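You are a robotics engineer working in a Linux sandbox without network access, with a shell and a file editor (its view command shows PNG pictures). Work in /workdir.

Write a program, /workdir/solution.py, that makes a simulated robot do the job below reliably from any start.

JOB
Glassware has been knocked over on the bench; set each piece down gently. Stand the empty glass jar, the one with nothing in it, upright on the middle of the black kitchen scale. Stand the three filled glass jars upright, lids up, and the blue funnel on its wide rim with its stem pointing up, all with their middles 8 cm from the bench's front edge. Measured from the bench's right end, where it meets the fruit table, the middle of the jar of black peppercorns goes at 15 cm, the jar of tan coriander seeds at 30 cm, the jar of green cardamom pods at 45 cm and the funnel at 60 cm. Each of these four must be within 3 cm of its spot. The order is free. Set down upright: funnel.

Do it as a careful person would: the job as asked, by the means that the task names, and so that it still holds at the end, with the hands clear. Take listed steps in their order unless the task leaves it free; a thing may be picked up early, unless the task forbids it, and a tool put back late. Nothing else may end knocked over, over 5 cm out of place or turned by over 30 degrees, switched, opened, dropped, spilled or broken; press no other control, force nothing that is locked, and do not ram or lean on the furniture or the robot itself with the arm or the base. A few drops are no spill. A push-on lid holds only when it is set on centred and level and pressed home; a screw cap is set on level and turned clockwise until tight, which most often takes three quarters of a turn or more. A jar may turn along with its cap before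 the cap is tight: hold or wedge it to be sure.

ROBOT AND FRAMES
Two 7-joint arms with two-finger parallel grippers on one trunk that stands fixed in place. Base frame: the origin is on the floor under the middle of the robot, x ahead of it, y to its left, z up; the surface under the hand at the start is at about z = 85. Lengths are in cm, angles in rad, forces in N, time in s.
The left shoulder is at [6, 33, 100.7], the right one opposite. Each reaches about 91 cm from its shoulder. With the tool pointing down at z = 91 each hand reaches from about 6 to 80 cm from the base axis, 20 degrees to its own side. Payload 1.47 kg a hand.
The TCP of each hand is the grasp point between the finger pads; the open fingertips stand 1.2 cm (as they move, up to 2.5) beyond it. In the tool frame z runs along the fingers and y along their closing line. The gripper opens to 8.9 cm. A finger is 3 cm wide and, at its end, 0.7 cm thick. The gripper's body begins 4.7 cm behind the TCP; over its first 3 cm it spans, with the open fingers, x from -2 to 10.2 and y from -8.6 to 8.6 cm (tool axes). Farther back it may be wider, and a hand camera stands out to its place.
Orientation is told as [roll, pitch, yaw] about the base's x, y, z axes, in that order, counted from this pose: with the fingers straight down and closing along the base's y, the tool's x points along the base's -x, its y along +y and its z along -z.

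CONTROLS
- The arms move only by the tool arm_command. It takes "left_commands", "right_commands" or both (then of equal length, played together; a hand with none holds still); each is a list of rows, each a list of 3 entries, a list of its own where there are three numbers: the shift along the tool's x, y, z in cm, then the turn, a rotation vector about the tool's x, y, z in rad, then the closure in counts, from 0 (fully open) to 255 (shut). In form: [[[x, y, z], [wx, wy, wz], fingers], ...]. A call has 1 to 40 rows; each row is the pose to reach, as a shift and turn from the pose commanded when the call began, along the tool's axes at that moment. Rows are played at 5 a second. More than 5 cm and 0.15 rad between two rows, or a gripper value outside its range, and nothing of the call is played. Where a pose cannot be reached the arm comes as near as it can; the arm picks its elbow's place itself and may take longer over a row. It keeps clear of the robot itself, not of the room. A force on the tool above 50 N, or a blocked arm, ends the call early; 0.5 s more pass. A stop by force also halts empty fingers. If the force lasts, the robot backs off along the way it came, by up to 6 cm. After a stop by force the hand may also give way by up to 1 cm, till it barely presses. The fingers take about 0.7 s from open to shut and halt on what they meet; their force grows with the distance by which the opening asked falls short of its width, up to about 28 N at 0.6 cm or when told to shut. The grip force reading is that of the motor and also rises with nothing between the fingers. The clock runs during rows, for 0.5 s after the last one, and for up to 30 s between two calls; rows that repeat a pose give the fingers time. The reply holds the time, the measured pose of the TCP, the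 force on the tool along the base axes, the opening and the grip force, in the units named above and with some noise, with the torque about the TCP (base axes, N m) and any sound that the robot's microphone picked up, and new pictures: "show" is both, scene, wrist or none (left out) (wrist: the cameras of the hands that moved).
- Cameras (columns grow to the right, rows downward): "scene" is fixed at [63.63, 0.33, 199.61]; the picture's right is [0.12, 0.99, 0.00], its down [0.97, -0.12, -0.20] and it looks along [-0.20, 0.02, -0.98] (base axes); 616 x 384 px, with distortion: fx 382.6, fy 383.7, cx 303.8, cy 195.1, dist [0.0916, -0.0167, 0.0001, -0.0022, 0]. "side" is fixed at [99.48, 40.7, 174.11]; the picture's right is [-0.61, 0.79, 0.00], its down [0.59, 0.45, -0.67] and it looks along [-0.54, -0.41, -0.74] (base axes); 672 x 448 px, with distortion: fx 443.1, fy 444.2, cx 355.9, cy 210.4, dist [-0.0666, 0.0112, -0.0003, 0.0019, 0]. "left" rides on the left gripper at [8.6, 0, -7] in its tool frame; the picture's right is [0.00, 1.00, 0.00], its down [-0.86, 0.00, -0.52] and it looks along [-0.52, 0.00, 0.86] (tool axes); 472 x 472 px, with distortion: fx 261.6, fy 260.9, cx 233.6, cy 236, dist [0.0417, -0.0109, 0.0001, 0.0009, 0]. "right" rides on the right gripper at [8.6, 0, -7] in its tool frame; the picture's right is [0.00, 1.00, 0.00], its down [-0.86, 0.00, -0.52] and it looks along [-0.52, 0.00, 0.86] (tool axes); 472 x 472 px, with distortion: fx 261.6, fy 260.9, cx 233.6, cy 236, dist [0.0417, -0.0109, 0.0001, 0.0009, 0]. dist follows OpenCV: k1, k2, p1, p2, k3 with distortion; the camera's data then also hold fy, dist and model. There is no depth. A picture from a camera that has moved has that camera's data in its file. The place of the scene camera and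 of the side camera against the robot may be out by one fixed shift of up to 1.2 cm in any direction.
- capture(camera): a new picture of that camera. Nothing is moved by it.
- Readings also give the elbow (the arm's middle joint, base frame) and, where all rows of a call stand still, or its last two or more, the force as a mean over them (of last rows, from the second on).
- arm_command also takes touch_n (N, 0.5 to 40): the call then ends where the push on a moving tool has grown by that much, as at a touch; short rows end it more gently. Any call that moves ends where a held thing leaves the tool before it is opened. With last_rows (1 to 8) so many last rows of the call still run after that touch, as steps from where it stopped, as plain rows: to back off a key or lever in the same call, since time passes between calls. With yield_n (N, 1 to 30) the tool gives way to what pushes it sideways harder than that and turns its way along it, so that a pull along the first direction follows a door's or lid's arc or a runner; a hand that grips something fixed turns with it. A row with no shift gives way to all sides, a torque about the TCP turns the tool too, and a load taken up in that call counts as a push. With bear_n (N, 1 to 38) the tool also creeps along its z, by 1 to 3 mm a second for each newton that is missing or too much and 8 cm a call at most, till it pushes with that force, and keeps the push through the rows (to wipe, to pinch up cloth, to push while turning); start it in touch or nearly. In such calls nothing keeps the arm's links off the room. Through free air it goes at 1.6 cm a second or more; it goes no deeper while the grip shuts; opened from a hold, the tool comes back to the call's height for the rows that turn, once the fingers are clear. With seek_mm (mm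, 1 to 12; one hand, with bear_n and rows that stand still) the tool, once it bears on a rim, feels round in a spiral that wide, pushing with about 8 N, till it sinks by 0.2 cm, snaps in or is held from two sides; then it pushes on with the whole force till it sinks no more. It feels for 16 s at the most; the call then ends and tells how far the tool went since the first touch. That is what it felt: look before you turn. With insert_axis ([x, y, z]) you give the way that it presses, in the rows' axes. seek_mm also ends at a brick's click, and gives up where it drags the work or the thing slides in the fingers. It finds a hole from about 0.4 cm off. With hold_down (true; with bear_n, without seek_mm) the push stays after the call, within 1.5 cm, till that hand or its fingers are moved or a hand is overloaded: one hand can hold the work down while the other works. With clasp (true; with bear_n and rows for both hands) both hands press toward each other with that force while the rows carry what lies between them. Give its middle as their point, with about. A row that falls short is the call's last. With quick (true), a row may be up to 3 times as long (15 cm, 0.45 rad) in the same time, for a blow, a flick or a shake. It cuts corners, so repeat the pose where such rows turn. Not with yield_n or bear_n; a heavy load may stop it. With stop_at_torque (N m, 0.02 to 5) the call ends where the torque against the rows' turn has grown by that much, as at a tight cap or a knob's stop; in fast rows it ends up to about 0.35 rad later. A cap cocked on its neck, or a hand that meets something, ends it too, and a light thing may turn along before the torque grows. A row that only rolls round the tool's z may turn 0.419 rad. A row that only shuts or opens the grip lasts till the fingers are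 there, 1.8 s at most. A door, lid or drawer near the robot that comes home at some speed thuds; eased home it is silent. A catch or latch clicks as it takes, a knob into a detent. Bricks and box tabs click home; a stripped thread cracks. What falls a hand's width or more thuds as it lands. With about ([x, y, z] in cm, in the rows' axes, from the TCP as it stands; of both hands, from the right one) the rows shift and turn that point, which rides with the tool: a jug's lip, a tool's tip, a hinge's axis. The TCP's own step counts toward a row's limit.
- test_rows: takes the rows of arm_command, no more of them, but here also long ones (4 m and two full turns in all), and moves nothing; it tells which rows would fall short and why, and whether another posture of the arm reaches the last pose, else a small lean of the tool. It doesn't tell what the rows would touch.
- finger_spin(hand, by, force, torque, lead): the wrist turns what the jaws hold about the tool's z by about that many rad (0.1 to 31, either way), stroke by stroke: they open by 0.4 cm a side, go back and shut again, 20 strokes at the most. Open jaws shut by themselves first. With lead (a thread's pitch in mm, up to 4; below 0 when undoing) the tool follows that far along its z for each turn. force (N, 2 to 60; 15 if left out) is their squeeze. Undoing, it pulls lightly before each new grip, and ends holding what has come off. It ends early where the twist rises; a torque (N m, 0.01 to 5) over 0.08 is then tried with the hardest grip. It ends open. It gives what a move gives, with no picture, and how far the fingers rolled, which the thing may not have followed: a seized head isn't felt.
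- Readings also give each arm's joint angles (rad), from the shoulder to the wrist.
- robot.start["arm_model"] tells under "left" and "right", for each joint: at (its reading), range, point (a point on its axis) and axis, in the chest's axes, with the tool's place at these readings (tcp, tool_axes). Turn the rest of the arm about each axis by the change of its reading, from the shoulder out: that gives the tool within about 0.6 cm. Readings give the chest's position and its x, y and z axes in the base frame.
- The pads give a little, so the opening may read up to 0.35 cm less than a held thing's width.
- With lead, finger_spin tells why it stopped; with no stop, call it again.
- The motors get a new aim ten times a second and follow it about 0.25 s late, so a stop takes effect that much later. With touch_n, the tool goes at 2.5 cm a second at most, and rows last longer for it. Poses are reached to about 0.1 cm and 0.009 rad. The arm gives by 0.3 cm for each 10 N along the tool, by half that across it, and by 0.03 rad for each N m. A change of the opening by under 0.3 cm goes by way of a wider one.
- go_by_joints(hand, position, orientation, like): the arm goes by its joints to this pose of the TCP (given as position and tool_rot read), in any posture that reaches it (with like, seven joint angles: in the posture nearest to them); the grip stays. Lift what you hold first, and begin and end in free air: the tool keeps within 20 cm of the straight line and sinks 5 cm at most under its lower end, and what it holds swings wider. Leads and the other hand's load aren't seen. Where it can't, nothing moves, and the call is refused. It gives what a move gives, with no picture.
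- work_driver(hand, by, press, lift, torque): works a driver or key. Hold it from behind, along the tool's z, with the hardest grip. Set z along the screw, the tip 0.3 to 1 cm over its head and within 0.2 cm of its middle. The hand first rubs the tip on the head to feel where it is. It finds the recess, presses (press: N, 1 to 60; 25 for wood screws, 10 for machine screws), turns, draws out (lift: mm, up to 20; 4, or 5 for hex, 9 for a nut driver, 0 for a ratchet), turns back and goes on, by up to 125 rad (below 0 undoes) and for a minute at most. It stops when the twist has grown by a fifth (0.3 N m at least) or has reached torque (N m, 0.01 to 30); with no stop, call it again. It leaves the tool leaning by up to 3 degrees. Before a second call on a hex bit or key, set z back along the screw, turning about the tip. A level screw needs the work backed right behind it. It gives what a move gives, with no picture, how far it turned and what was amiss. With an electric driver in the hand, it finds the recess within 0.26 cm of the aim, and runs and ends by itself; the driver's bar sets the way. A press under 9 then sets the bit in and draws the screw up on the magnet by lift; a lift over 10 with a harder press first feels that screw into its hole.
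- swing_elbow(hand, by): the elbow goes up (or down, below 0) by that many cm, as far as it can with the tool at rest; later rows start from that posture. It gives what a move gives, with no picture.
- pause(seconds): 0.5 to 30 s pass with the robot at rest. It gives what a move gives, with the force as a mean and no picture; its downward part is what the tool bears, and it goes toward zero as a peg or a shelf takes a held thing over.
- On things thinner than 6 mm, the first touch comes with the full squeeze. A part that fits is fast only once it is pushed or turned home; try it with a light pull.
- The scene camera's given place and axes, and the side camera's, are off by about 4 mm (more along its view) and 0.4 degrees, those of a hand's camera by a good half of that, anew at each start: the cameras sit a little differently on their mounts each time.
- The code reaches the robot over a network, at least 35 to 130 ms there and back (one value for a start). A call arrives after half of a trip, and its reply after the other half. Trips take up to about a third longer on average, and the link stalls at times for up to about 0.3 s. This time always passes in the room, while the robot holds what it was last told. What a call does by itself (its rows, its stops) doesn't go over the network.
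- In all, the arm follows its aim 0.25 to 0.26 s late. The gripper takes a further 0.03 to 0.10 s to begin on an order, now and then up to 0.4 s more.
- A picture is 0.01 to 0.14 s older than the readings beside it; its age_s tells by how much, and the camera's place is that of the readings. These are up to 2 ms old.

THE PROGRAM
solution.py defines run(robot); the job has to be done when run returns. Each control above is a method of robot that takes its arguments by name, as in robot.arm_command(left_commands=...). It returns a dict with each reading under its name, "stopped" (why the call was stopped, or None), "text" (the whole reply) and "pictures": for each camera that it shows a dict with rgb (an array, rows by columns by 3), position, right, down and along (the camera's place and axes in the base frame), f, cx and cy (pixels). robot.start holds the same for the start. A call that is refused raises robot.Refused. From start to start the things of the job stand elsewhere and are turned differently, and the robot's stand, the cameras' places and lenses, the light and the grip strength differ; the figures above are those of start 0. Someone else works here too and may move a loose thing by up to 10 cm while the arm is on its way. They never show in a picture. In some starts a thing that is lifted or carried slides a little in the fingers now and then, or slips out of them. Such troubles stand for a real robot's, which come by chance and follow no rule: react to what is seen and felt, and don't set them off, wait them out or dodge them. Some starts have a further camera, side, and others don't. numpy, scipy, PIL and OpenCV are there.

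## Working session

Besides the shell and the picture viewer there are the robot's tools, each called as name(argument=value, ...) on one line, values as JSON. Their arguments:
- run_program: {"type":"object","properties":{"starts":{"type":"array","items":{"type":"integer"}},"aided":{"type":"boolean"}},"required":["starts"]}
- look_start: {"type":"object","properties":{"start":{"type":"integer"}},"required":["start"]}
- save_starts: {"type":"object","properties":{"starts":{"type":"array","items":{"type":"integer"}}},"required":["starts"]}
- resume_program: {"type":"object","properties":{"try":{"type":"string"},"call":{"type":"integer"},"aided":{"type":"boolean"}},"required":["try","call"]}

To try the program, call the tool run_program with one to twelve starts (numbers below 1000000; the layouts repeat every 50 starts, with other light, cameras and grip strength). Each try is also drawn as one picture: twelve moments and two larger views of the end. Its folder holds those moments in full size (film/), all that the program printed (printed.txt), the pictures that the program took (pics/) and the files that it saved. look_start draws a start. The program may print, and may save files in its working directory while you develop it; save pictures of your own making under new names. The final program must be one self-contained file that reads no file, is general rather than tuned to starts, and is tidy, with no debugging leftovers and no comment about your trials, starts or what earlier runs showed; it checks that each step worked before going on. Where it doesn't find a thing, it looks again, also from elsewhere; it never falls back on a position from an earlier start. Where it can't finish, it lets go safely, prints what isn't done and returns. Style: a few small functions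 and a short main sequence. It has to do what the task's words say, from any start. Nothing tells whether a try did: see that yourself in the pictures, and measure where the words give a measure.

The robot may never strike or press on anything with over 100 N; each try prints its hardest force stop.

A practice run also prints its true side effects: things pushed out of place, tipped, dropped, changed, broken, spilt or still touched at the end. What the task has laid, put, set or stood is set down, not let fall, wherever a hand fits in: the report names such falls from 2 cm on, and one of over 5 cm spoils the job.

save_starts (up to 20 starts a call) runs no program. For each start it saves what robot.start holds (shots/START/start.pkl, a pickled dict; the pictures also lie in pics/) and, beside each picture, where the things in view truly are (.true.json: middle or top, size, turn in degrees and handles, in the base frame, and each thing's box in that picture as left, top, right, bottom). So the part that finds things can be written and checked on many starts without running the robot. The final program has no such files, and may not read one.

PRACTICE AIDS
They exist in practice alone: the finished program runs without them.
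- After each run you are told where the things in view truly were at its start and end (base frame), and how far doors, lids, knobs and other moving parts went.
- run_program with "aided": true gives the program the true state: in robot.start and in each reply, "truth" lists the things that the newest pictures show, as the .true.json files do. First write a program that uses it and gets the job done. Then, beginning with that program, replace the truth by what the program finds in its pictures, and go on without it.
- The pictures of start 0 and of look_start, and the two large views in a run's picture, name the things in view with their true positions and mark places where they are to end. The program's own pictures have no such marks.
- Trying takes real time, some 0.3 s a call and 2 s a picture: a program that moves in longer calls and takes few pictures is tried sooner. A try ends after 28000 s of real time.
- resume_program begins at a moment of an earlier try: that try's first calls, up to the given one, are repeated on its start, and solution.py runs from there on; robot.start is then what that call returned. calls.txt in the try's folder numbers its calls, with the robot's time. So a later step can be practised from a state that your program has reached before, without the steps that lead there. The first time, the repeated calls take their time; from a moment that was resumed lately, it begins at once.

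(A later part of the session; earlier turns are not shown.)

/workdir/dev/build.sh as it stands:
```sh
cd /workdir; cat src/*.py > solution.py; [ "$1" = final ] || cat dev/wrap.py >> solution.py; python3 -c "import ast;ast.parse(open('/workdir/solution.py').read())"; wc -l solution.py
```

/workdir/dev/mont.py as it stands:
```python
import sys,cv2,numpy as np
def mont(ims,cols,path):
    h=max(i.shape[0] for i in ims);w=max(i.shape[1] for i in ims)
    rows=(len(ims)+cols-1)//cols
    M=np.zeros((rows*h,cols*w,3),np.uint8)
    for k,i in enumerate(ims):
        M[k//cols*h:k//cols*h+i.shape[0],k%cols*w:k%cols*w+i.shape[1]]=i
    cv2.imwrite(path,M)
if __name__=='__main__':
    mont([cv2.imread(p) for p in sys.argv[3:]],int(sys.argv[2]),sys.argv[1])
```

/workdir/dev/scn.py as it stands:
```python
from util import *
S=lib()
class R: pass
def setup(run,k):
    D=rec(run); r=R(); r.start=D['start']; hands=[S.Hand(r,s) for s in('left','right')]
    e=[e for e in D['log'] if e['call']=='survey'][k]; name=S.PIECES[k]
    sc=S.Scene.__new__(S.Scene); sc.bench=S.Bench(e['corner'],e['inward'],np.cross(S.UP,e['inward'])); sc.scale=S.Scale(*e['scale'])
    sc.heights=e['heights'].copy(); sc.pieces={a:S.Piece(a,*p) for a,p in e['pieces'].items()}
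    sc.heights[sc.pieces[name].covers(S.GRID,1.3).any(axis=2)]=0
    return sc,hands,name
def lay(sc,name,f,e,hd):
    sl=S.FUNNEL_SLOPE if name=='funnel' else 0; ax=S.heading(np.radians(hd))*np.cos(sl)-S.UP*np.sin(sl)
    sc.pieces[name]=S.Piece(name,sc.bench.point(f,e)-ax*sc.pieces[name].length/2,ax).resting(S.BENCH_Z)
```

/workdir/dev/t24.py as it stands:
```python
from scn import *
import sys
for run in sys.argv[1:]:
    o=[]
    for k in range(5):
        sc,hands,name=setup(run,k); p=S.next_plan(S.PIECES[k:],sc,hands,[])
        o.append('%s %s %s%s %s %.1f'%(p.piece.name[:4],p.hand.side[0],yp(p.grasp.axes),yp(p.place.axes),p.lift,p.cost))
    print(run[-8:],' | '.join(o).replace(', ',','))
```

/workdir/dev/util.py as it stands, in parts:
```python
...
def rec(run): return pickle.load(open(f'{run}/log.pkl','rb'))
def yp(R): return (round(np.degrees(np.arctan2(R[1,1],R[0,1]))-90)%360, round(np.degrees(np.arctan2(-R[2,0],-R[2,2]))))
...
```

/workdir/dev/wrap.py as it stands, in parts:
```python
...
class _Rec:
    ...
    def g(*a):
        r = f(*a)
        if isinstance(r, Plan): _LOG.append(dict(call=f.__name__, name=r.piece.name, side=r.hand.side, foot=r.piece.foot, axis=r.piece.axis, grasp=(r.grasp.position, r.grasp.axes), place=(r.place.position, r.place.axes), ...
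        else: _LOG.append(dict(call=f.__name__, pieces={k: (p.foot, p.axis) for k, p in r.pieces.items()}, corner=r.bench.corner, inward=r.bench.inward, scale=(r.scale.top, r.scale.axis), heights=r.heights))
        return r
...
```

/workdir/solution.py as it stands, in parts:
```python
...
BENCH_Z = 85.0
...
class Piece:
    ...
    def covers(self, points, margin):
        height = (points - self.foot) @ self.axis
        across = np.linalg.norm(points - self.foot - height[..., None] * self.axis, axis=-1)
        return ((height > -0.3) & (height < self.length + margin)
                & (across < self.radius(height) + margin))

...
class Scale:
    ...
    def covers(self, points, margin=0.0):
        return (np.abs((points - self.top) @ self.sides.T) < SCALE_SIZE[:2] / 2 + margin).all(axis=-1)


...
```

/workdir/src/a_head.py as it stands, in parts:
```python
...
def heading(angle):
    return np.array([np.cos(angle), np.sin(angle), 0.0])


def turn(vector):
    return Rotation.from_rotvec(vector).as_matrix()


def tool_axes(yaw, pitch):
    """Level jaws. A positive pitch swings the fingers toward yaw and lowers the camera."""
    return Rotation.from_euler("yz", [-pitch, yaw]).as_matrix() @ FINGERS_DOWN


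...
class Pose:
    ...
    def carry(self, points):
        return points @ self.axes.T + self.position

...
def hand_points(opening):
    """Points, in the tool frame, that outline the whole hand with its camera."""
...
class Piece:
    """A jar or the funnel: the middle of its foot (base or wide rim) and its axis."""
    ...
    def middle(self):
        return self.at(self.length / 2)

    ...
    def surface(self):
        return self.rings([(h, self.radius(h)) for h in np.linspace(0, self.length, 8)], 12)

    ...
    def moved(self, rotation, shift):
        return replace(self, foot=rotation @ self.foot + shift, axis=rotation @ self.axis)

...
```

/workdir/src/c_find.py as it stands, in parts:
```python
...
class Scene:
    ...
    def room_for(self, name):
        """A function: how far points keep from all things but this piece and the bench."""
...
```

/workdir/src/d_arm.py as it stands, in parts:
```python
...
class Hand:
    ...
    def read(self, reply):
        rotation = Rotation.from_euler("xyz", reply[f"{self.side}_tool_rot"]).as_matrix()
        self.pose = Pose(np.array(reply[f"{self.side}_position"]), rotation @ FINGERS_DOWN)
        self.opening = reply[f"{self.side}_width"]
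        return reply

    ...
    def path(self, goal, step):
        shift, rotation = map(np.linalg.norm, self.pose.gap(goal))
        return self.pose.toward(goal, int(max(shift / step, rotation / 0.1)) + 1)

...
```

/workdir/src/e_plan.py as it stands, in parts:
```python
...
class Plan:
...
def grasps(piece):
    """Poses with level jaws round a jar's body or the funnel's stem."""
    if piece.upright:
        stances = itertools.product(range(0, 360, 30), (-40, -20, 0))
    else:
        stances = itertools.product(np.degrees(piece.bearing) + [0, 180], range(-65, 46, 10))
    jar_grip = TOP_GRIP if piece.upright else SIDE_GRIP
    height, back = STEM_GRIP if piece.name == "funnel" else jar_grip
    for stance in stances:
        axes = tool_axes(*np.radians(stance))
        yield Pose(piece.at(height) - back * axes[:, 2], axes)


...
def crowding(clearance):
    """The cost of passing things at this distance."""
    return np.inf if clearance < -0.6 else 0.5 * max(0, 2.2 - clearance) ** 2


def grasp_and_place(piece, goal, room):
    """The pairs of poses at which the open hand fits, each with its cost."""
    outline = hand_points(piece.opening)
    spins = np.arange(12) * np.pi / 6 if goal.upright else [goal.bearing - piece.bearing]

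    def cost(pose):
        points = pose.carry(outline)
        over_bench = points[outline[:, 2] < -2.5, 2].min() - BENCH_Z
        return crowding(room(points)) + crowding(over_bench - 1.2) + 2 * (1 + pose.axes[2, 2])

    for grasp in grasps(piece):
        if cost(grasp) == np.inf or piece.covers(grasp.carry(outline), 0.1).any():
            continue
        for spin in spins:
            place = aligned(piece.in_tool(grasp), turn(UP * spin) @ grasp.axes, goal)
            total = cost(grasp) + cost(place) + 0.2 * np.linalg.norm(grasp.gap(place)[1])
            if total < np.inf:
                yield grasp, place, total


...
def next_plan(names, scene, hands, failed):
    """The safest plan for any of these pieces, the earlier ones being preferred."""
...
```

```bash
cd /workdir && cat > dev/cov2.py <<'E'
from scn import *
import sys,time
S.TRAVEL_Z=float(sys.argv[1]); rng=np.random.default_rng(3); bad=0;n=0
for run in ['runs/009_start10','runs/009_start18','runs/008_start1']:
  for k in (0,4):
    for _ in range(22):
        sc,hands,name=setup(run,k); old=sc.pieces[name]; room=sc.room_for(name)
        while True:
            d=S.heading(rng.uniform(0,7))*rng.uniform(4,10); sp=S.turn(S.UP*rng.uniform(-.5,.5)); p=old.moved(sp,old.middle-sp@old.middle+d)
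            if room(p.surface())>0.5: break
        sc.pieces[name]=p; n+=1
        try: b=S.next_plan([name],sc,hands,[])
        except S.Trouble: b=None
        if not b or b.cost>6: print(sys.argv[1],run[-7:],name[:4],p.middle.round(),'hd %.0f'%np.degrees(p.bearing),'room %.1f'%room(p.surface()),b and round(b.cost,1),flush=True)
print(n)
E
export OMP_NUM_THREADS=1
(timeout 560 python3 dev/cov2.py 104 > out/c1.txt &  timeout 560 python3 dev/cov2.py 108 > out/c2.txt; wait); cat out/c1.txt out/c2.txt
```

```text
104 start18 funn [75. 33. 88.] hd 81 room 1.4 None
104 start18 funn [76. 34. 88.] hd 85 room 1.9 None
104 start18 funn [76. 30. 88.] hd 76 room 0.6 None
132
108 start10 funn [72. 25. 88.] hd 85 room 0.8 None
108 start18 funn [75. 33. 88.] hd 81 room 1.4 None
108 start18 funn [76. 34. 88.] hd 85 room 1.9 None
108 start18 funn [76. 30. 88.] hd 76 room 0.6 None
108 _start1 funn [78. 12. 88.] hd 97 room 0.6 6.3
132
```

```bash
cd /workdir && python3 - <<'E'
def sub(f,a,b):
    s=open(f).read(); assert s.count(a)==1,(f,a,s.count(a)); open(f,'w').write(s.replace(a,b))
f='src/e_plan.py'
sub(f,'''    """Poses with level jaws round a jar's body or the funnel's stem."""
    if piece.upright:
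        stances = itertools.product(range(0, 360, 30), (-40, -20, 0))
    else:
        stances = itertools.product(np.degrees(piece.bearing) + [0, 180], range(-65, 46, 10))
''','''    """Poses with the jaws round a jar's body or the funnel's stem."""
    if piece.upright:
        stances = itertools.product(range(0, 360, 30), (-40, -20, 0), [0])
    else:
        stances = itertools.product(
            np.degrees(piece.bearing) + [0, 180], range(-65, 26, 10), (0, -15, 15))
''')
sub(f,'''    for stance in stances:
        axes = tool_axes(*np.radians(stance))
''','''    for yaw, pitch, roll in map(np.radians, stances):
        axes = turn(roll * piece.axis) @ tool_axes(yaw, pitch)
''')
sub(f,'''        return crowding(room(points)) + crowding(over_bench - 1.2) + 2 * (1 + pose.axes[2, 2])
''','''        lean = 2 * (1 + pose.axes[2, 2]) + 10 * abs(pose.axes[2, 1])
        return crowding(room(points)) + crowding(over_bench - 1.2) + lean
''')
E
cat > dev/t25.py <<'E'
from scn import *
sc,hands,name=setup('runs/009_start18',4)
for nm in ('funnel','empty jar'):
    p=sc.pieces['funnel'] if nm=='funnel' else S.Piece(nm,np.array([50,0,87.62]),S.heading(0))
    G=list(S.grasps(p)); out=S.hand_points(p.opening); tips=out[:,2]>-2.5
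    print(nm,[(yp(g.axes)[1],round(g.carry(out)[tips,2].min()-85,1)) for g in G[0:30:3]],[round(g.carry(out)[tips,2].min()-85,1) for g in G[1:30:3]],[round(g.carry(out)[tips,2].min()-85,1) for g in G[30::3]],[round(g.carry(out)[tips,2].min()-85,1) for g in G[31::3]])
E
python3 dev/t25.py | sed 's/np.float64//g'
export OMP_NUM_THREADS=1
(timeout 560 python3 dev/cov2.py 108 > out/c2.txt & python3 dev/t24.py runs/009_start{3,5,8,10,18} runs/008_start{1,2,7,12}; wait); cat out/c2.txt
```

```text
funnel [(-65, (0.3)), (-55, (0.4)), (-45, (0.5)), (-35, (0.6)), (-25, (0.8)), (-15, (1.0)), (-5, (1.3)), (5, (1.3)), (15, (1.0)), (25, (0.8))] [(-0.4), (-0.3), (-0.2), (-0.1), (0.1), (0.3), (0.5), (0.5), (0.3), (0.1)] [(0.3), (0.4), (0.5), (0.6), (0.8), (1.0), (1.3), (1.3), (1.0), (0.8)] [(-0.4), (-0.3), (-0.2), (-0.1), (0.1), (0.3), (0.5), (0.5), (0.3), (0.1)]
empty jar [(-65, (0.9)), (-55, (0.9)), (-45, (1.0)), (-35, (1.1)), (-25, (1.2)), (-15, (1.4)), (-5, (1.7)), (5, (1.7)), (15, (1.4)), (25, (1.2))] [(-0.2), (-0.2), (-0.1), (-0.0), (0.1), (0.3), (0.5), (0.5), (0.3), (0.1)] [(0.9), (0.9), (1.0), (1.1), (1.2), (1.4), (1.7), (1.7), (1.4), (1.2)] [(-0.2), (-0.2), (-0.1), (-0.0), (0.1), (0.3), (0.5), (0.5), (0.3), (0.1)]
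9_start3 pepp r (270,-20)(270,-20) 8 1.4 | cori r (270,-55)(240,35) 4.5 2.2 | card r (181,-45)(181,45) 4.5 2.8 | empt l (180,-45)(180,45) 4.5 2.0 | funn l (102,-55)(162,58) 8 3.2
9_start5 pepp r (270,-20)(300,-20) 8 1.5 | cori r (270,-55)(180,35) 3 2.3 | card r (181,-55)(181,35) 4.5 2.2 | empt l (180,-45)(180,45) 4.5 2.0 | funn l (102,-55)(42,58) 8 3.2
9_start8 pepp r (270,-20)(300,-20) 8 1.5 | cori r (270,-55)(240,35) 4.5 2.3 | card r (180,-55)(180,35) 4.5 2.2 | empt l (180,-45)(180,45) 4.5 2.0 | funn l (104,-55)(134,58) 8 3.2
_start10 pepp r (120,-20)(60,-20) 8 1.8 | cori r (271,-55)(181,35) 3 2.3 | card r (180,-55)(180,35) 4.5 2.1 | empt l (180,-45)(180,45) 4.5 2.0 | funn l (103,-55)(253,58) 6 3.6
_start18 pepp r (120,0)(120,0) 8 1.6 | cori r (269,-55)(299,35) 3 2.3 | card l (180,-55)(180,35) 4.5 2.1 | empt l (180,-45)(180,45) 4.5 2.2 | funn l (103,-45)(133,68) 8 3.9
8_start1 pepp r (120,-20)(60,-20) 8 1.4 | cori r (271,-55)(181,35) 3 2.3 | card r (180,-55)(180,35) 4.5 2.1 | empt l (180,-45)(180,45) 4.5 2.0 | funn l (102,-55)(132,58) 8 4.7
8_start2 pepp r (270,-20)(270,-20) 8 1.4 | cori r (270,-55)(240,35) 4.5 2.3 | card r (180,-45)(180,45) 4.5 2.8 | empt l (179,-45)(179,45) 4.5 2.0 | funn l (103,-55)(163,58) 8 3.2
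8_start7 pepp r (270,-20)(300,-20) 8 1.5 | cori r (270,-55)(270,35) 4.5 2.2 | card r (181,-55)(181,35) 4.5 2.2 | empt l (180,-45)(180,45) 4.5 2.0 | funn l (102,-55)(42,58) 8 3.3
_start12 pepp r (270,-20)(300,-20) 8 1.4 | cori r (270,-55)(270,35) 3 2.5 | card r (181,-55)(181,35) 4.5 2.2 | empt l (180,-45)(180,45) 4.5 2.0 | funn l (103,-55)(163,58) 8 3.2
108 start18 funn [76. 34. 88.] hd 85 room 1.9 7.3
108 start18 funn [76. 30. 88.] hd 76 room 0.6 7.3
108 _start1 funn [78. 12. 88.] hd 97 room 0.6 7.1
132
```

```bash
cd /workdir && python3 - <<'E'
def sub(f,a,b):
    s=open(f).read(); assert s.count(a)==1,(f,a,s.count(a)); open(f,'w').write(s.replace(a,b))
f='src/e_plan.py'
sub(f,'''        if cost(grasp) == np.inf or piece.covers(grasp.carry(outline), 0.1).any():
            continue
''','''        body = grasp.carry(outline)
        if body[:, 2].min() < BENCH_Z + 0.2 or piece.covers(body, 0.1).any() or cost(grasp) == np.inf:
            continue
''')
E
export OMP_NUM_THREADS=1
(timeout 570 python3 dev/cov2.py 108 > out/c2.txt & timeout 570 python3 dev/cov.py 2 50 runs/009_start18 runs/009_start8 > out/c1.txt; wait); cat out/c2.txt; wc -l out/c1.txt; grep -hE "NONE|cost [6-9]" out/c1.txt; sh dev/build.sh && cat dev/scr.py >> solution.py
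```

```text
108 start18 funn [76. 34. 88.] hd 85 room 1.9 7.3
108 start18 funn [76. 30. 88.] hd 76 room 0.6 7.3
108 _start1 funn [78. 12. 88.] hd 97 room 0.6 7.1
132
100 out/c1.txt
987 solution.py
```

run_program(starts=[17,19,20,21,22], aided=true)

```text
start 17: the program ran to its end; ended at 970 s after 381 calls; force stops 0; side effects: none; picture: runs/011_start17/film.png
truly, at the start (base frame, cm): glass spice jar middle [48.1, 1.9, 87.7], turned -90.0 degrees; kitchen scale pan top [35.8, 28.0, 86.8], turned -90.0 degrees; glass spice jar middle [49.1, -13.8, 87.7], turned -90.0 degrees; packing bench top [35.0, 50.0, 85.0], turned -90.0 degrees; glass spice jar middle [57.0, -25.1, 87.7], turned 0.0 degrees; glass spice jar middle [64.9, -25.4, 89.6], turned -5.0 degrees; funnel middle [68.3, 19.4, 87.4], turned -8.0 degrees; lid middle [43.8, 1.9, 87.7], turned -90.0 degrees; lid middle [44.9, -13.8, 87.7], turned -90.0 degrees; kitchen scale tare button middle [25.4, 22.5, 86.9], slid to -0.0 (shut 0.0, open 0.2); lid middle [64.9, -25.4, 93.9], turned -5.0 degrees
truly, at the end (base frame, cm): glass spice jar middle [35.6, 28.4, 91.4], turned -17.0 degrees; kitchen scale pan top [35.8, 28.0, 86.8], turned -90.0 degrees; glass spice jar middle [30.7, -6.5, 89.6], turned 67.0 degrees; packing bench top [35.0, 50.0, 85.0], turned -90.0 degrees; glass spice jar middle [30.2, -21.4, 89.6], turned 156.0 degrees; glass spice jar middle [30.2, -36.6, 89.6], turned 18.0 degrees; funnel middle [31.4, 8.1, 91.2], turned -44.0 degrees; lid middle [30.2, -36.6, 93.9], turned 18.0 degrees; lid middle [35.6, 28.4, 95.7], turned -17.0 degrees; lid middle [30.2, -21.4, 93.9], turned 156.0 degrees; kitchen scale middle [34.0, 28.0, 85.9], turned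 -90.0 degrees; kitchen scale tare button middle [25.4, 22.5, 86.9], slid to -0.0 (shut 0.0, open 0.2); flour scoop middle [59.0, 42.5, 87.1], turned 0.0 degrees; chickpea tub middle [57.0, 55.0, 88.8], turned -90.0 degrees; papaya middle [54.7, -68.2, 94.7], turned -172.0 degrees; lid middle [30.7, -6.5, 93.9], turned 67.0 degrees
truly, parts that move: kitchen scale tare button slides from 0 (shut) to 2 (open) mm: -0 at the start, -0 to -0 on the way, -0 at the end; cash box lid turns from 0 (shut) to 105 (open) degrees: -0 at the start, -0 to -0 on the way, -0 at the end; cash box key turns from 0 (shut) to -90 (open) degrees: -90 at the start, -90 to -90 on the way, -90 at the end
laid pepp [16. 20.] 117
laid cori [35. 26.] -166
laid card [23. 40.] 52
laid empt [26. 57.] 55
laid funn [34. 74.] -13
Looking again, as the left hand did not arrive: stopped in row 11 (left hand): the held thing left the tool; the commanded pose is now the measured one
Looking again, as the empty jar is not where it was seen
Looking again, as the left hand did not arrive: stopped in row 2 (left hand): the force on the tool changed by as much as was asked; the commanded pose now lies on the row's line, as far along as the tool got
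Looking again, as it found no way there; nothing moved
Looking again, as it found no way there; nothing moved
Looking again, as it found no way there; nothing moved
Looking again, as it found no way there; nothing moved
Looking again, as the left hand did not arrive: stopped in row 2 (left hand): the force on the tool changed by as much as was asked; the commanded pose now lies on the row's line, as far along as the tool got
Looking again, as it found no way there; nothing moved
Looking again, as the left arm cannot take the empty jar that way
Looking again, as it found no way there; nothing moved
Looking again, as the left hand did not arrive: stopped in row 2 (left hand): the force on the tool changed by as much as was asked; the commanded pose now lies on the row's line, as far along as the tool got
All five pieces are in place.

start 19: the program ran to its end; ended at 1091 s after 469 calls; force stops 0; side effects: cash box was pushed out of place; picture: runs/011_start19/film.png
truly, at the start (base frame, cm): glass spice jar middle [53.1, 6.9, 87.7], turned -90.0 degrees; kitchen scale pan top [40.8, 33.0, 86.8], turned -90.0 degrees; glass spice jar middle [54.1, -8.9, 87.7], turned -90.0 degrees; packing bench top [40.0, 55.0, 85.0], turned -90.0 degrees; glass spice jar middle [62.0, -20.2, 87.7], turned 0.0 degrees; glass spice jar middle [70.9, -19.1, 89.6], turned -16.0 degrees; funnel middle [73.3, 24.4, 87.4], turned -8.0 degrees; lid middle [48.9, 6.9, 87.7], turned -90.0 degrees; kitchen scale tare button middle [30.4, 27.5, 86.9], slid to -0.0 (shut 0.0, open 0.2); lid middle [49.9, -8.9, 87.7], turned -90.0 degrees; kitchen scale middle [39.0, 33.0, 85.9], turned -90.0 degrees
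truly, at the end (base frame, cm): glass spice jar middle [84.2, 23.7, 87.7], turned 29.0 degrees; kitchen scale pan top [40.8, 33.0, 86.8], turned -90.0 degrees; glass spice jar middle [34.7, -2.5, 89.6], turned -106.0 degrees; packing bench top [40.0, 55.0, 85.0], turned -90.0 degrees; glass spice jar middle [34.7, -17.5, 89.6], turned -120.0 degrees; glass spice jar middle [34.6, -32.5, 89.6], turned 39.0 degrees; funnel middle [33.9, 12.7, 91.2], turned -151.0 degrees; lid middle [34.6, -32.5, 93.9], turned 39.0 degrees; lid middle [34.7, -17.5, 93.9], turned -120.0 degrees; kitchen scale middle [39.0, 33.0, 85.9], turned -90.0 degrees; kitchen scale tare button middle [30.4, 27.5, 86.9], slid to -0.0 (shut 0.0, open 0.2); papaya middle [59.7, -63.2, 94.7], turned -172.0 degrees; papaya middle [43.4, -64.5, 86.1], turned 89.0 degrees; papaya middle [35.3, -65.3, 84.5], turned -90.0 degrees; flour scoop middle [64.0, 47.5, 87.1], turned 0.0 degrees
truly, parts that move: kitchen scale tare button slides from 0 (shut) to 2 (open) mm: -0 at the start, -0 to -0 on the way, -0 at the end; cash box lid turns from 0 (shut) to 105 (open) degrees: -0 at the start, -0 to -0 on the way, -0 at the end; cash box key turns from 0 (shut) to -90 (open) degrees: -90 at the start, -90 to -90 on the way, -90 at the end; ink pad lid turns from 0 (shut) to 120 (open) degrees: -0 at the start, -0 to -0 on the way, -0 at the end
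laid pepp [12. 16.] 114
laid cori [12. 32.] 163
scramble: the cardamom jar is not where it was seen
laid empt [24. 53.] -15
scramble: the piece did not come down freely
Looking again, as the left hand did not arrive: stopped in row 7 (left hand): the held thing left the tool; the commanded pose is now the measured one
Looking again, as the empty jar is not where it was seen
Looking again, as the empty jar is not where it was seen
Looking again, as the empty jar is not where it was seen
Looking again, as the empty jar is not where it was seen
Looking again, as the empty jar is not where it was seen
Looking again, as the empty jar is not where it was seen
Looking again, as the empty jar is not where it was seen
Looking again, as the empty jar is not where it was seen
Looking again, as the empty jar is not where it was seen
Looking again, as the empty jar is not where it was seen
Looking again, as the empty jar is not where it was seen
Looking again, as the empty jar is not where it was seen
Looking again, as the empty jar is not where it was seen
Looking again, as the empty jar is not where it was seen
Looking again, as the empty jar is not where it was seen
Looking again, as the empty jar is not where it was seen
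Looking again, as the empty jar is not where it was seen
Looking again, as the empty jar is not where it was seen
Looking again, as the empty jar is not where it was seen
Looking again, as the empty jar is not where it was seen
Not in place: empty jar

start 20: the program ran to its end; ended at 664 s after 276 calls; force stops 0; side effects: none; picture: runs/011_start20/film.png
truly, at the start (base frame, cm): glass spice jar middle [48.1, 1.9, 87.7], turned -90.0 degrees; kitchen scale pan top [35.8, 28.0, 86.8], turned -90.0 degrees; glass spice jar middle [49.1, -13.8, 87.7], turned -90.0 degrees; packing bench top [35.0, 50.0, 85.0], turned -90.0 degrees; glass spice jar middle [57.0, -25.2, 87.7], turned 0.0 degrees; glass spice jar middle [70.9, -25.7, 89.6], turned -49.0 degrees; funnel middle [68.3, 19.4, 87.4], turned -8.0 degrees; lid middle [43.9, 1.9, 87.7], turned -90.0 degrees; lid middle [44.9, -13.8, 87.7], turned -90.0 degrees; cash box key middle [54.6, -7.7, 87.6], turned to -90.0 degrees (shut 0.0, open -90.0); cash box lid middle [62.9, -8.0, 91.6], turned to -0.0 degrees (shut 0.0, open 105.0)
truly, at the end (base frame, cm): glass spice jar middle [35.5, 27.7, 91.4], turned -86.0 degrees; kitchen scale pan top [35.8, 28.0, 86.8], turned -90.0 degrees; glass spice jar middle [30.3, -7.4, 89.6], turned -137.0 degrees; packing bench top [35.0, 50.0, 85.0], turned -90.0 degrees; glass spice jar middle [30.2, -22.4, 89.6], turned 133.0 degrees; glass spice jar middle [30.1, -37.3, 89.6], turned 122.0 degrees; funnel middle [29.8, 8.6, 91.2], turned 120.0 degrees; lid middle [30.1, -37.3, 93.9], turned 122.0 degrees; lid middle [35.5, 27.7, 95.7], turned -86.0 degrees; lid middle [30.2, -22.4, 93.9], turned 133.0 degrees; kitchen scale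 middle [34.0, 28.0, 85.9], turned -90.0 degrees; kitchen scale tare button middle [25.4, 22.5, 86.9], slid to -0.0 (shut 0.0, open 0.2); flour scoop middle [59.0, 42.5, 87.1], turned 0.0 degrees; chickpea tub middle [57.0, 55.0, 88.8], turned -90.0 degrees; lid middle [30.3, -7.4, 93.9], turned -137.0 degrees; papaya middle [54.7, -68.2, 94.7], turned -172.0 degrees
truly, parts that move: cash box key turns from 0 (shut) to -90 (open) degrees: -90 at the start, -90 to -90 on the way, -90 at the end; cash box lid turns from 0 (shut) to 105 (open) degrees: -0 at the start, -0 to -0 on the way, -0 at the end; kitchen scale tare button slides from 0 (shut) to 2 (open) mm: -0 at the start, -0 to -0 on the way, -0 at the end
laid pepp [23. 19.] -42
laid cori [12. 32.] 101
scramble: the piece did not come down freely
laid empt [29. 57.] 87
laid funn [40. 75.] 7
Looking again, as the left hand did not arrive: stopped in row 4 (left hand): the held thing left the tool; the commanded pose is now the measured one
All five pieces are in place.

start 21: the program ran to its end; ended at 646 s after 275 calls; force stops 0; side effects: none; picture: runs/011_start21/film.png
truly, at the start (base frame, cm): glass spice jar middle [53.1, -3.1, 87.7], turned -90.0 degrees; kitchen scale pan top [40.8, 23.0, 86.8], turned -90.0 degrees; glass spice jar middle [54.1, -18.9, 87.7], turned -90.0 degrees; packing bench top [40.0, 45.0, 85.0], turned -90.0 degrees; glass spice jar middle [62.0, -30.2, 87.7], turned 0.0 degrees; glass spice jar middle [70.8, -29.7, 89.6], turned 80.0 degrees; funnel middle [73.3, 14.4, 87.4], turned -8.0 degrees; lid middle [48.8, -3.1, 87.7], turned -90.0 degrees; kitchen scale tare button middle [30.4, 17.5, 86.9], slid to -0.0 (shut 0.0, open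 0.2)
truly, at the end (base frame, cm): glass spice jar middle [40.6, 23.0, 91.4], turned 53.0 degrees; kitchen scale pan top [40.8, 23.0, 86.8], turned -90.0 degrees; glass spice jar middle [35.4, -12.1, 89.6], turned -95.0 degrees; packing bench top [40.0, 45.0, 85.0], turned -90.0 degrees; glass spice jar middle [35.1, -27.0, 89.6], turned -64.0 degrees; glass spice jar middle [35.0, -42.0, 89.6], turned 166.0 degrees; funnel middle [34.5, 3.1, 91.2], turned -154.0 degrees; lid middle [35.0, -42.0, 93.9], turned 166.0 degrees; lid middle [35.1, -27.0, 93.9], turned -64.0 degrees; lid middle [40.6, 23.0, 95.7], turned 53.0 degrees; lid middle [35.4, -12.1, 93.9], turned -95.0 degrees; kitchen scale middle [39.0, 23.0, 85.9], turned -90.0 degrees; kitchen scale tare button middle [30.4, 17.5, 86.9], slid to -0.0 (shut 0.0, open 0.2); chickpea tub middle [62.0, 50.0, 88.8], turned -90.0 degrees; flour scoop middle [64.0, 37.5, 87.1], turned 0.0 degrees
truly, parts that move: kitchen scale tare button slides from 0 (shut) to 2 (open) mm: -0 at the start, -0 to -0 on the way, -0 at the end; cash box lid turns from 0 (shut) to 105 (open) degrees: -0 at the start, -0 to -0 on the way, -0 at the end; cash box key turns from 0 (shut) to -90 (open) degrees: -90 at the start, -90 to -90 on the way, -90 at the end
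laid pepp [16. 20.] 105
laid cori [27. 28.] -136
laid card [20. 42.] -172
laid empt [24. 63.] -47
scramble: it found no way there; nothing moved
Looking again, as the right hand did not arrive: stopped in row 2 (right hand): the force on the tool changed by as much as was asked; the commanded pose now lies on the row's line, as far along as the tool got
Looking again, as the right hand did not arrive: stopped in row 2 (right hand): the force on the tool changed by as much as was asked; the commanded pose now lies on the row's line, as far along as the tool got
All five pieces are in place.

start 22: the program ran to its end; ended at 701 s after 292 calls; force stops 0; side effects: none; picture: runs/011_start22/film.png
truly, at the start (base frame, cm): glass spice jar middle [48.1, -3.1, 87.7], turned -90.0 degrees; kitchen scale pan top [35.8, 23.0, 86.8], turned -90.0 degrees; glass spice jar middle [49.1, -18.8, 87.7], turned -90.0 degrees; packing bench top [35.0, 45.0, 85.0], turned -90.0 degrees; glass spice jar middle [57.0, -30.1, 87.7], turned 0.0 degrees; glass spice jar middle [65.3, -32.1, 89.6], turned 163.0 degrees; funnel middle [68.3, 14.4, 87.4], turned -8.0 degrees; lid middle [43.8, -3.1, 87.7], turned -90.0 degrees; cash box lid middle [62.9, -13.0, 91.6], turned to -0.0 degrees (shut 0.0, open 105.0); cash box key middle [54.6, -12.7, 87.6], turned to -90.0 degrees (shut 0.0, open -90.0); lid middle [44.9, -18.8, 87.7], turned -90.0 degrees
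truly, at the end (base frame, cm): glass spice jar middle [35.2, 22.8, 91.4], turned -92.0 degrees; kitchen scale pan top [35.8, 23.0, 86.8], turned -90.0 degrees; glass spice jar middle [30.0, -11.9, 89.6], turned -46.0 degrees; packing bench top [35.0, 45.0, 85.0], turned -90.0 degrees; glass spice jar middle [29.8, -26.9, 89.6], turned -138.0 degrees; glass spice jar middle [29.8, -42.0, 89.6], turned -73.0 degrees; funnel middle [29.3, 3.5, 91.2], turned 149.0 degrees; lid middle [29.8, -42.0, 93.9], turned -73.0 degrees; lid middle [29.8, -26.9, 93.9], turned -138.0 degrees; lid middle [35.2, 22.8, 95.7], turned -92.0 degrees; lid middle [30.0, -11.9, 93.9], turned -46.0 degrees; kitchen scale middle [34.0, 23.0, 85.9], turned -90.0 degrees; chickpea tub middle [57.0, 50.0, 88.8], turned -90.0 degrees; flour scoop middle [59.0, 37.5, 87.1], turned 0.0 degrees; kitchen scale tare button middle [25.4, 17.5, 86.9], slid to -0.0 (shut 0.0, open 0.2)
truly, parts that move: cash box lid turns from 0 (shut) to 105 (open) degrees: -0 at the start, -0 to -0 on the way, -0 at the end; cash box key turns from 0 (shut) to -90 (open) degrees: -90 at the start, -90 to -90 on the way, -90 at the end; kitchen scale tare button slides from 0 (shut) to 2 (open) mm: -0 at the start, -0 to -0 on the way, -0 at the end
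laid pepp [27. 17.] -179
laid cori [17. 30.] 86
laid card [15. 43.] -160
laid empt [19. 64.] -173
laid funn [37. 65.] -165
Looking again, as the right hand did not arrive: stopped in row 3 (right hand): the held thing left the tool; the commanded pose is now the measured one
Looking again, as the right hand did not arrive: stopped in row 3 (right hand): the held thing left the tool; the commanded pose is now the measured one
Looking again, as the funnel has slipped
All five pieces are in place.
```

```bash
cd /workdir && cat > dev/ev3.py <<'E'
from util import *
import sys
D=rec(sys.argv[1]); L=D['log']; a,b=(int(x) for x in sys.argv[2:4]) if len(sys.argv)>2 else (0,9999); last=None; n=0; prevT={}
for i,e in enumerate(L):
    n+='kw' in e; r=e.get('reply')
    if a<=i<b:
        if e['call']=='scrambled': print(i,'scrambled')
        if e['call']=='next_plan': print(i,'PLAN',e['name'][:4],e['side'],e['foot'].round(),yp(e['grasp'][1]),'roll %.2f'%e['grasp'][1][2,1],yp(e['place'][1]),e['place'][0].round(),e['lift'],'%.1f'%e['cost'])
        if 'refused' in e: print('   ',i,'REFUSED',e['call'],np.round(e['kw']['position']),np.round(e['kw']['like'],2))
        if r and e['call']=='test_rows' and 'fall short' in r['text']: print('   ',i,r['text'][:130])
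        if r and r.get('stopped') and not (e['stack'][-2]=='lower' and 'as much as' in r['stopped']):
            h='left' if 'left' in r['stopped'] else 'right'; print('   ',i,'#%d'%n,'STOP',e['stack'][-3:-1],r['stopped'][8:62],'t',r['time_s'],r[h+'_position'],'w',r[h+'_width'],r[h+'_force'])
        for t in (r or {}).get('truth',[]):
            if t['name'] in('cash box',):
                c=np.array(t.get('centre',t.get('top')))
                if t['name'] in prevT and np.linalg.norm(c-prevT[t['name']])>.3: print('      ',i,t['name'],prevT[t['name']],'->',c)
                prevT[t['name']]=c
E
python3 dev/ev3.py runs/011_start19 0 330
```

```text
126 scrambled
       132 cash box [67.8 -3.  87.5] -> [73.3 -3.7 87.5]
137 PLAN pepp right [ 41. -37.  88.] (114, -55) roll 0.00 (144, 35) [ 35. -33.  91.] 4.5 2.4
164 PLAN cori left [ 43. -17.  88.] (164, -55) roll 0.00 (194, 35) [ 35. -17.  91.] 4.5 2.8
    178 #151 STOP ['carry', 'move'] in row 7 (left hand): the held thing left the tool; th t 355.6 [36.53, -15.97, 93.15] w 0.01 [0.9, 0.5, -0.6]
188 PLAN cori left [ 41. -18.  88.] (165, -55) roll 0.00 (255, 35) [ 35. -17.  91.] 4.5 2.9
215 PLAN card left [58. -9. 88.] (180, -55) roll -0.00 (180, 35) [35. -2. 91.] 4.5 2.1
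242 PLAN empt left [89. 52. 88.] (194, -45) roll -0.00 (134, 45) [40. 33. 93.] 6 4.0
256 PLAN funn left [74. 17. 90.] (104, -55) roll 0.00 (254, 58) [35. 14. 95.] 6 3.1
285 PLAN empt left [89. 52. 88.] (192, -45) roll 0.00 (72, 45) [40. 32. 93.] 8 4.2
299 PLAN empt left [89. 52. 88.] (190, -45) roll 0.00 (190, 45) [40. 33. 93.] 10 3.9
313 PLAN empt left [89. 52. 88.] (193, -45) roll 0.00 (253, 45) [40. 34. 93.] 13 4.5
327 PLAN empt left [89. 52. 88.] (191, -45) roll 0.00 (131, 45) [40. 33. 93.] 6 4.4
```

View /workdir/runs/011_start19/film.png

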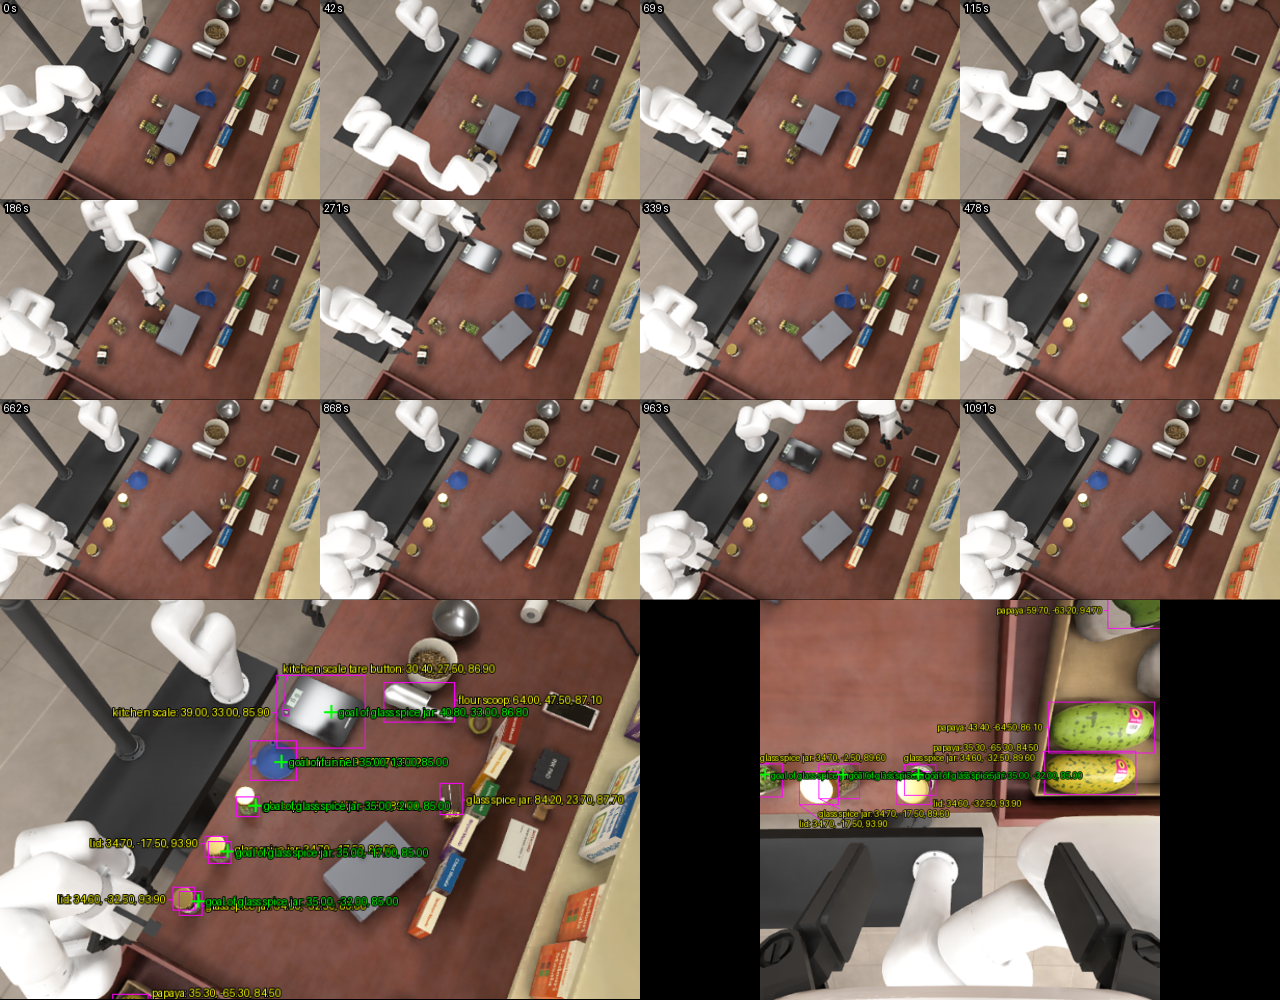

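```bash
cd /workdir && cat > dev/ev4.py <<'E'
from util import *
import sys
D=rec(sys.argv[1]); L=D['log']; a,b=(int(x) for x in sys.argv[2:4]); n=0; h='left'; seen={}
for i,e in enumerate(L):
    n+='kw' in e; r=e.get('reply'); kw=e.get('kw',{})
    h=kw.get('hand') or kw.get('camera') or ('left' if 'left_commands' in kw else 'right' if 'right_commands' in kw else h)
    new=[]
    for t in (r or {}).get('truth',[]):
        if t['name'] in('cash box','glass spice jar','funnel'):
            c=np.array(t.get('centre',t.get('top'))); S=seen.setdefault(t['name'],[])
            if all(np.linalg.norm(c-x)>.4 for x in S): S.append(c); new.append('%s %s y%.0f t%.0f'%(t['name'][:5],c,t['yaw'],t.get('tilt',0)))
    if a<=i<b:
        if r and h+'_position' in r and 'photograph' not in e['stack']:
            R=__import__('scipy.spatial.transform').spatial.transform.Rotation.from_euler('xyz',r[h+'_tool_rot']).as_matrix()@np.diag([-1,1,-1])
            print(i,'#%d'%n,h[0],'/'.join(e['stack'][-3:]),r['time_s'],np.round(r[h+'_position'],1),yp(R),'w',r[h+'_width'],r[h+'_force'],(r['stopped'] or '')[8:60],*new)
        elif new: print(i,e['call'],*new)
        elif e['call']=='confirmed': print(i,'conf',e['foot'].round(1),e['axis'].round(2),'lift',e['lift'],'c %.1f'%e['cost'])
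E
python3 dev/ev4.py runs/011_start19 33 105
```

```text
36 #32 r transfer/pick/grip 80.2 [ 36.  -40.  120.1] (180, -15) w 7.68 [0.9, 0.1, 0.6] 
37 #33 r transfer/pick/travel 82.8 [ 61.8 -21.5 108.1] (271, -45) w 7.68 [0.4, -0.5, 0.7] 
40 conf [ 62.2 -15.9  87.6] [-0.01 -1.    0.  ] lift 3 c 2.9
41 #36 r pick/move/slide 89.0 [ 62.  -21.7  94. ] (270, -45) w 7.68 [-0.7, 1.1, 0.4] 
43 conf [ 62.2 -15.9  87.6] [-0.01 -1.    0.  ] lift 3 c 2.9
44 #38 r pick/move/slide 92.1 [ 62.2 -21.7  88.2] (270, -45) w 7.68 [0.0, -0.8, 0.0] 
46 conf [ 62.2 -15.9  87.6] [-0.01 -1.    0.  ] lift 3 c 2.9
47 #40 r transfer/pick/grip 93.5 [ 62.3 -21.7  88.2] (270, -45) w 5.29 [0.6, -0.1, -1.0] 
48 #41 r carry/move/slide 94.5 [ 62.1 -21.8  91.2] (270, -45) w 5.29 [0.1, 0.9, -1.7]  glass [ 62.1 -20.2  90.6] y0 t90
49 #42 r carry/move/slide 98.8 [ 37.2 -15.4  91.2] (163, -45) w 5.29 [0.4, 0.3, -1.0]  glass [ 38.7 -15.9  90.7] y-107 t90
50 #43 r transfer/lower/slide 100.4 [ 37.1 -15.5  89.1] (163, -45) w 5.29 [0.7, 0.3, -1.8]  glass [ 38.6 -15.9  88.6] y-106 t91
51 #44 r transfer/lower/slide 102.0 [ 37.2 -15.4  88.2] (163, -45) w 5.29 [-0.2, 0.3, -1.0] in row 6 (right hand): the force on the tool changed glass [ 38.7 -15.8  87.7] y-106 t90
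52 #45 r _scramble/transfer/grip 103.2 [ 37.2 -15.4  88.2] (163, -45) w 7.75 [0.2, -0.9, 0.3] 
53 #46 r rest/rise/slide 105.5 [ 37.2 -15.6 109.9] (163, -45) w 7.75 [0.0, -0.2, -0.2] 
54 #47 r _scramble/rest/travel 109.4 [ 36. -40. 120.] (180, -15) w 7.75 [0.3, 0.5, 0.1] 
55 #48 r _scramble/rest/grip 110.5 [ 36. -40. 120.] (180, -15) w 8.81 [-0.4, 1.0, 0.0] 
62 #54 l transfer/pick/grip 131.0 [ 35.8  41.9 120. ] (180, -15) w 7.67 [0.0, 0.2, -0.2] 
63 #55 l transfer/pick/travel 134.5 [ 53.1  -8.9 108. ] (0, 5) w 7.67 [0.6, 0.8, 0.6] 
66 #58 l rest/rise/slide 135.6 [ 53.1  -8.8 109.9] (0, 5) w 7.67 [-1.1, 0.3, 0.5] 
67 #59 l _scramble/rest/travel 138.7 [ 36.  42. 120.] (180, -15) w 7.67 [-0.2, -0.5, 0.2] 
68 #60 l _scramble/rest/grip 140.2 [ 36.  42. 120.] (180, -15) w 8.89 [-0.1, -0.1, -0.4] 
75 #66 l transfer/pick/grip 164.1 [ 35.9  41.9 120. ] (180, -15) w 7.68 [-0.4, 0.0, 0.4] 
76 #67 l transfer/pick/travel 167.6 [ 52.4   6.9 108. ] (0, -15) w 7.68 [-0.2, 0.5, -0.3] 
79 conf [58.5  6.5 87.6] [-1.  0.  0.] lift 3 c 3.1
80 #70 l pick/move/slide 173.8 [53.4  6.6 94.3] (0, -15) w 7.68 [1.1, -0.3, -0.4] 
82 conf [58.5  6.5 87.6] [-1.  0.  0.] lift 3 c 3.1
83 #72 l pick/move/slide 176.8 [53.4  6.5 88.4] (0, -15) w 7.68 [0.4, -0.2, -0.2] 
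85 conf [58.5  6.5 87.6] [-1.  0.  0.] lift 3 c 3.1
86 #74 l transfer/pick/grip 178.3 [53.4  6.5 88.5] (0, -15) w 5.37 [-0.8, -0.8, 0.3]  glass [53.   6.5 87.7] y-91 t90
87 #75 l carry/move/slide 179.2 [53.5  6.4 91.4] (0, -15) w 5.37 [0.1, 0.0, -0.1]  glass [53.1  6.5 90.7] y-92 t90
88 #76 l carry/move/slide 185.5 [51.   5.2 91.3] (165, -15) w 5.37 [-0.1, -0.9, -2.4]  glass [51.4  5.1 90.4] y77 t89
89 #77 l transfer/lower/slide 186.9 [51.1  5.3 89.4] (165, -15) w 5.37 [0.6, 0.1, -1.6]  glass [51.5  5.2 88.5] y76 t90
90 #78 l transfer/lower/slide 188.5 [51.2  5.2 88.6] (165, -15) w 5.37 [0.9, -0.2, 0.1] in row 5 (left hand): the force on the tool changed  glass [51.5  5.1 87.7] y76 t90
91 #79 l _scramble/transfer/grip 189.8 [51.2  5.2 88.6] (165, -15) w 7.67 [0.1, 0.0, 0.5] 
92 #80 l rest/rise/slide 192.2 [ 51.    5.2 110. ] (165, -15) w 7.67 [0.2, -0.7, -0.8] 
93 #81 l _scramble/rest/travel 194.1 [ 36.   42.  120.1] (180, -15) w 7.67 [0.1, 0.4, 0.6] 
94 #82 l _scramble/rest/grip 195.3 [ 36.  42. 120.] (180, -15) w 8.91 [0.6, 0.8, 0.2] 
101 #88 l transfer/pick/grip 218.2 [ 36.   41.9 120. ] (180, -15) w 5.01 [-0.3, -0.2, 0.3] 
102 #89 l transfer/pick/travel 221.2 [ 71.5  27.3 107.9] (283, 15) w 5.01 [-0.3, -0.6, 0.0] 
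```

```bash
cd /workdir && ls runs/011_start19/film/ | head -20; python3 dev/ev4.py runs/011_start19 101 133; python3 - <<'E'
import sys,glob; sys.path.insert(0,'dev')
from util import *
F=sorted(glob.glob('runs/011_start19/film/*.png')); print(cv2.imread(F[0]).shape)
mont([cv2.imread(F[i]) for i in (2,3,4,5)],2,'out/a.png')
E
```

```text
00_0s.png
01_42s.png
02_69s.png
03_115s.png
04_186s.png
05_271s.png
06_339s.png
07_478s.png
08_662s.png
09_868s.png
10_963s.png
11_1091s.png
101 #88 l transfer/pick/grip 218.2 [ 36.   41.9 120. ] (180, -15) w 5.01 [-0.3, -0.2, 0.3] 
102 #89 l transfer/pick/travel 221.2 [ 71.5  27.3 107.9] (283, 15) w 5.01 [-0.3, -0.6, 0.0] 
105 conf [73.8 17.9 90.3] [-0.2   0.9  -0.38] lift 4.5 c 1.0
106 #92 l pick/move/slide 227.3 [72.  26.2 94.6] (283, 15) w 5.01 [-0.1, -0.8, -0.4] 
108 conf [73.8 17.9 90.3] [-0.2   0.9  -0.38] lift 4.5 c 1.0
109 #94 l pick/move/slide 230.4 [71.9 26.2 88.6] (282, 15) w 5.01 [0.5, 0.0, 0.2] 
111 conf [74.2 17.6 90.3] [-0.22  0.9  -0.38] lift 4.5 c 1.0
112 #96 l transfer/pick/grip 231.8 [72.  26.3 88.6] (282, 15) w 1.84 [0.7, -0.2, 0.2]  funne [73.4 23.3 87.4] y-9 t113
113 #97 l carry/move/slide 233.0 [71.9 26.3 93. ] (283, 15) w 1.82 [-0.5, 0.7, -0.5]  funne [73.2 23.5 90.6] y17 t84
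114 #98 l carry/move/slide 237.7 [48.7 14.8 93.1] (190, 15) w 1.82 [-0.8, 0.1, 0.3]  glass [52.4  8.8 87.7] y77 t90 funne [45.8 13.6 90.7] y-75 t83
115 #99 l transfer/lower/slide 238.6 [48.7 14.7 93.1] (190, 15) w 1.82 [0.6, 0.1, -0.4] in row 2 (left hand): the force on the tool changed 
116 #100 l put_back/rise/slide 239.4 [48.7 14.8 95.1] (190, 15) w 1.82 [-0.3, 0.2, -0.9]  funne [45.7 13.6 92.7] y-77 t86
117 #101 l transfer/put_back/slide 243.3 [72.1 26.1 93.2] (282, 15) w 1.8 [-0.1, -0.9, -0.1]  glass [82.6 22.6 87.7] y31 t90 funne [73.5 22.8 90.6] y16 t85
118 #102 l put_back/lower/slide 245.6 [71.9 26.2 89.6] (282, 15) w 1.8 [1.3, 0.6, 0.4]  glass [84.2 23.7 87.7] y29 t90 funne [73.5 22.8 87.7] y-5 t110
119 #103 l put_back/lower/slide 246.9 [72.  26.4 89.1] (283, 15) w 1.8 [-0.1, 0.2, 1.6] in row 4 (left hand): the force on the tool changed 
120 #104 l transfer/put_back/grip 248.3 [72.  26.3 89.1] (283, 15) w 4.96 [0.2, -0.1, 0.0] 
121 #105 l rest/rise/slide 250.8 [ 71.9  26.3 108.7] (283, 15) w 4.96 [-0.4, 0.3, -0.3] 
122 #106 l rest/rise/slide 251.5 [ 71.7  26.3 109. ] (283, 15) w 5.0 [0.5, 0.2, -0.9] 
123 #107 l _scramble/rest/travel 254.7 [ 35.9  42.  120. ] (180, -15) w 5.0 [-0.7, 1.1, 1.2] 
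124 #108 l _scramble/rest/grip 256.1 [ 36.  42. 120.] (180, -15) w 8.88 [-0.8, 0.8, 0.4] 
125 #109 l _run_code/<module>/run 257.1 [ 36.  42. 120.] (180, -15) w 8.88 [0.6, 0.0, -0.3] 
127 #110 l run/rest/travel 257.9 [ 36.  42. 120.] (180, -15) w 8.88 [0.9, 0.1, 0.0] 
128 #111 l run/rest/grip 258.8 [ 36.  42. 120.] (180, -15) w 8.88 [-0.3, 0.9, 0.7] 
129 #112 r run/rest/travel 260.3 [ 36. -40. 120.] (180, -15) w 8.81 [0.1, -0.7, 0.4] 
130 #113 r run/rest/grip 261.2 [ 36. -40. 120.] (180, -15) w 8.81 [0.0, 0.6, 0.0] 
132 arm_command cash  [73.3 -3.7 87.5] y-112 t0
(400, 640, 3)
```

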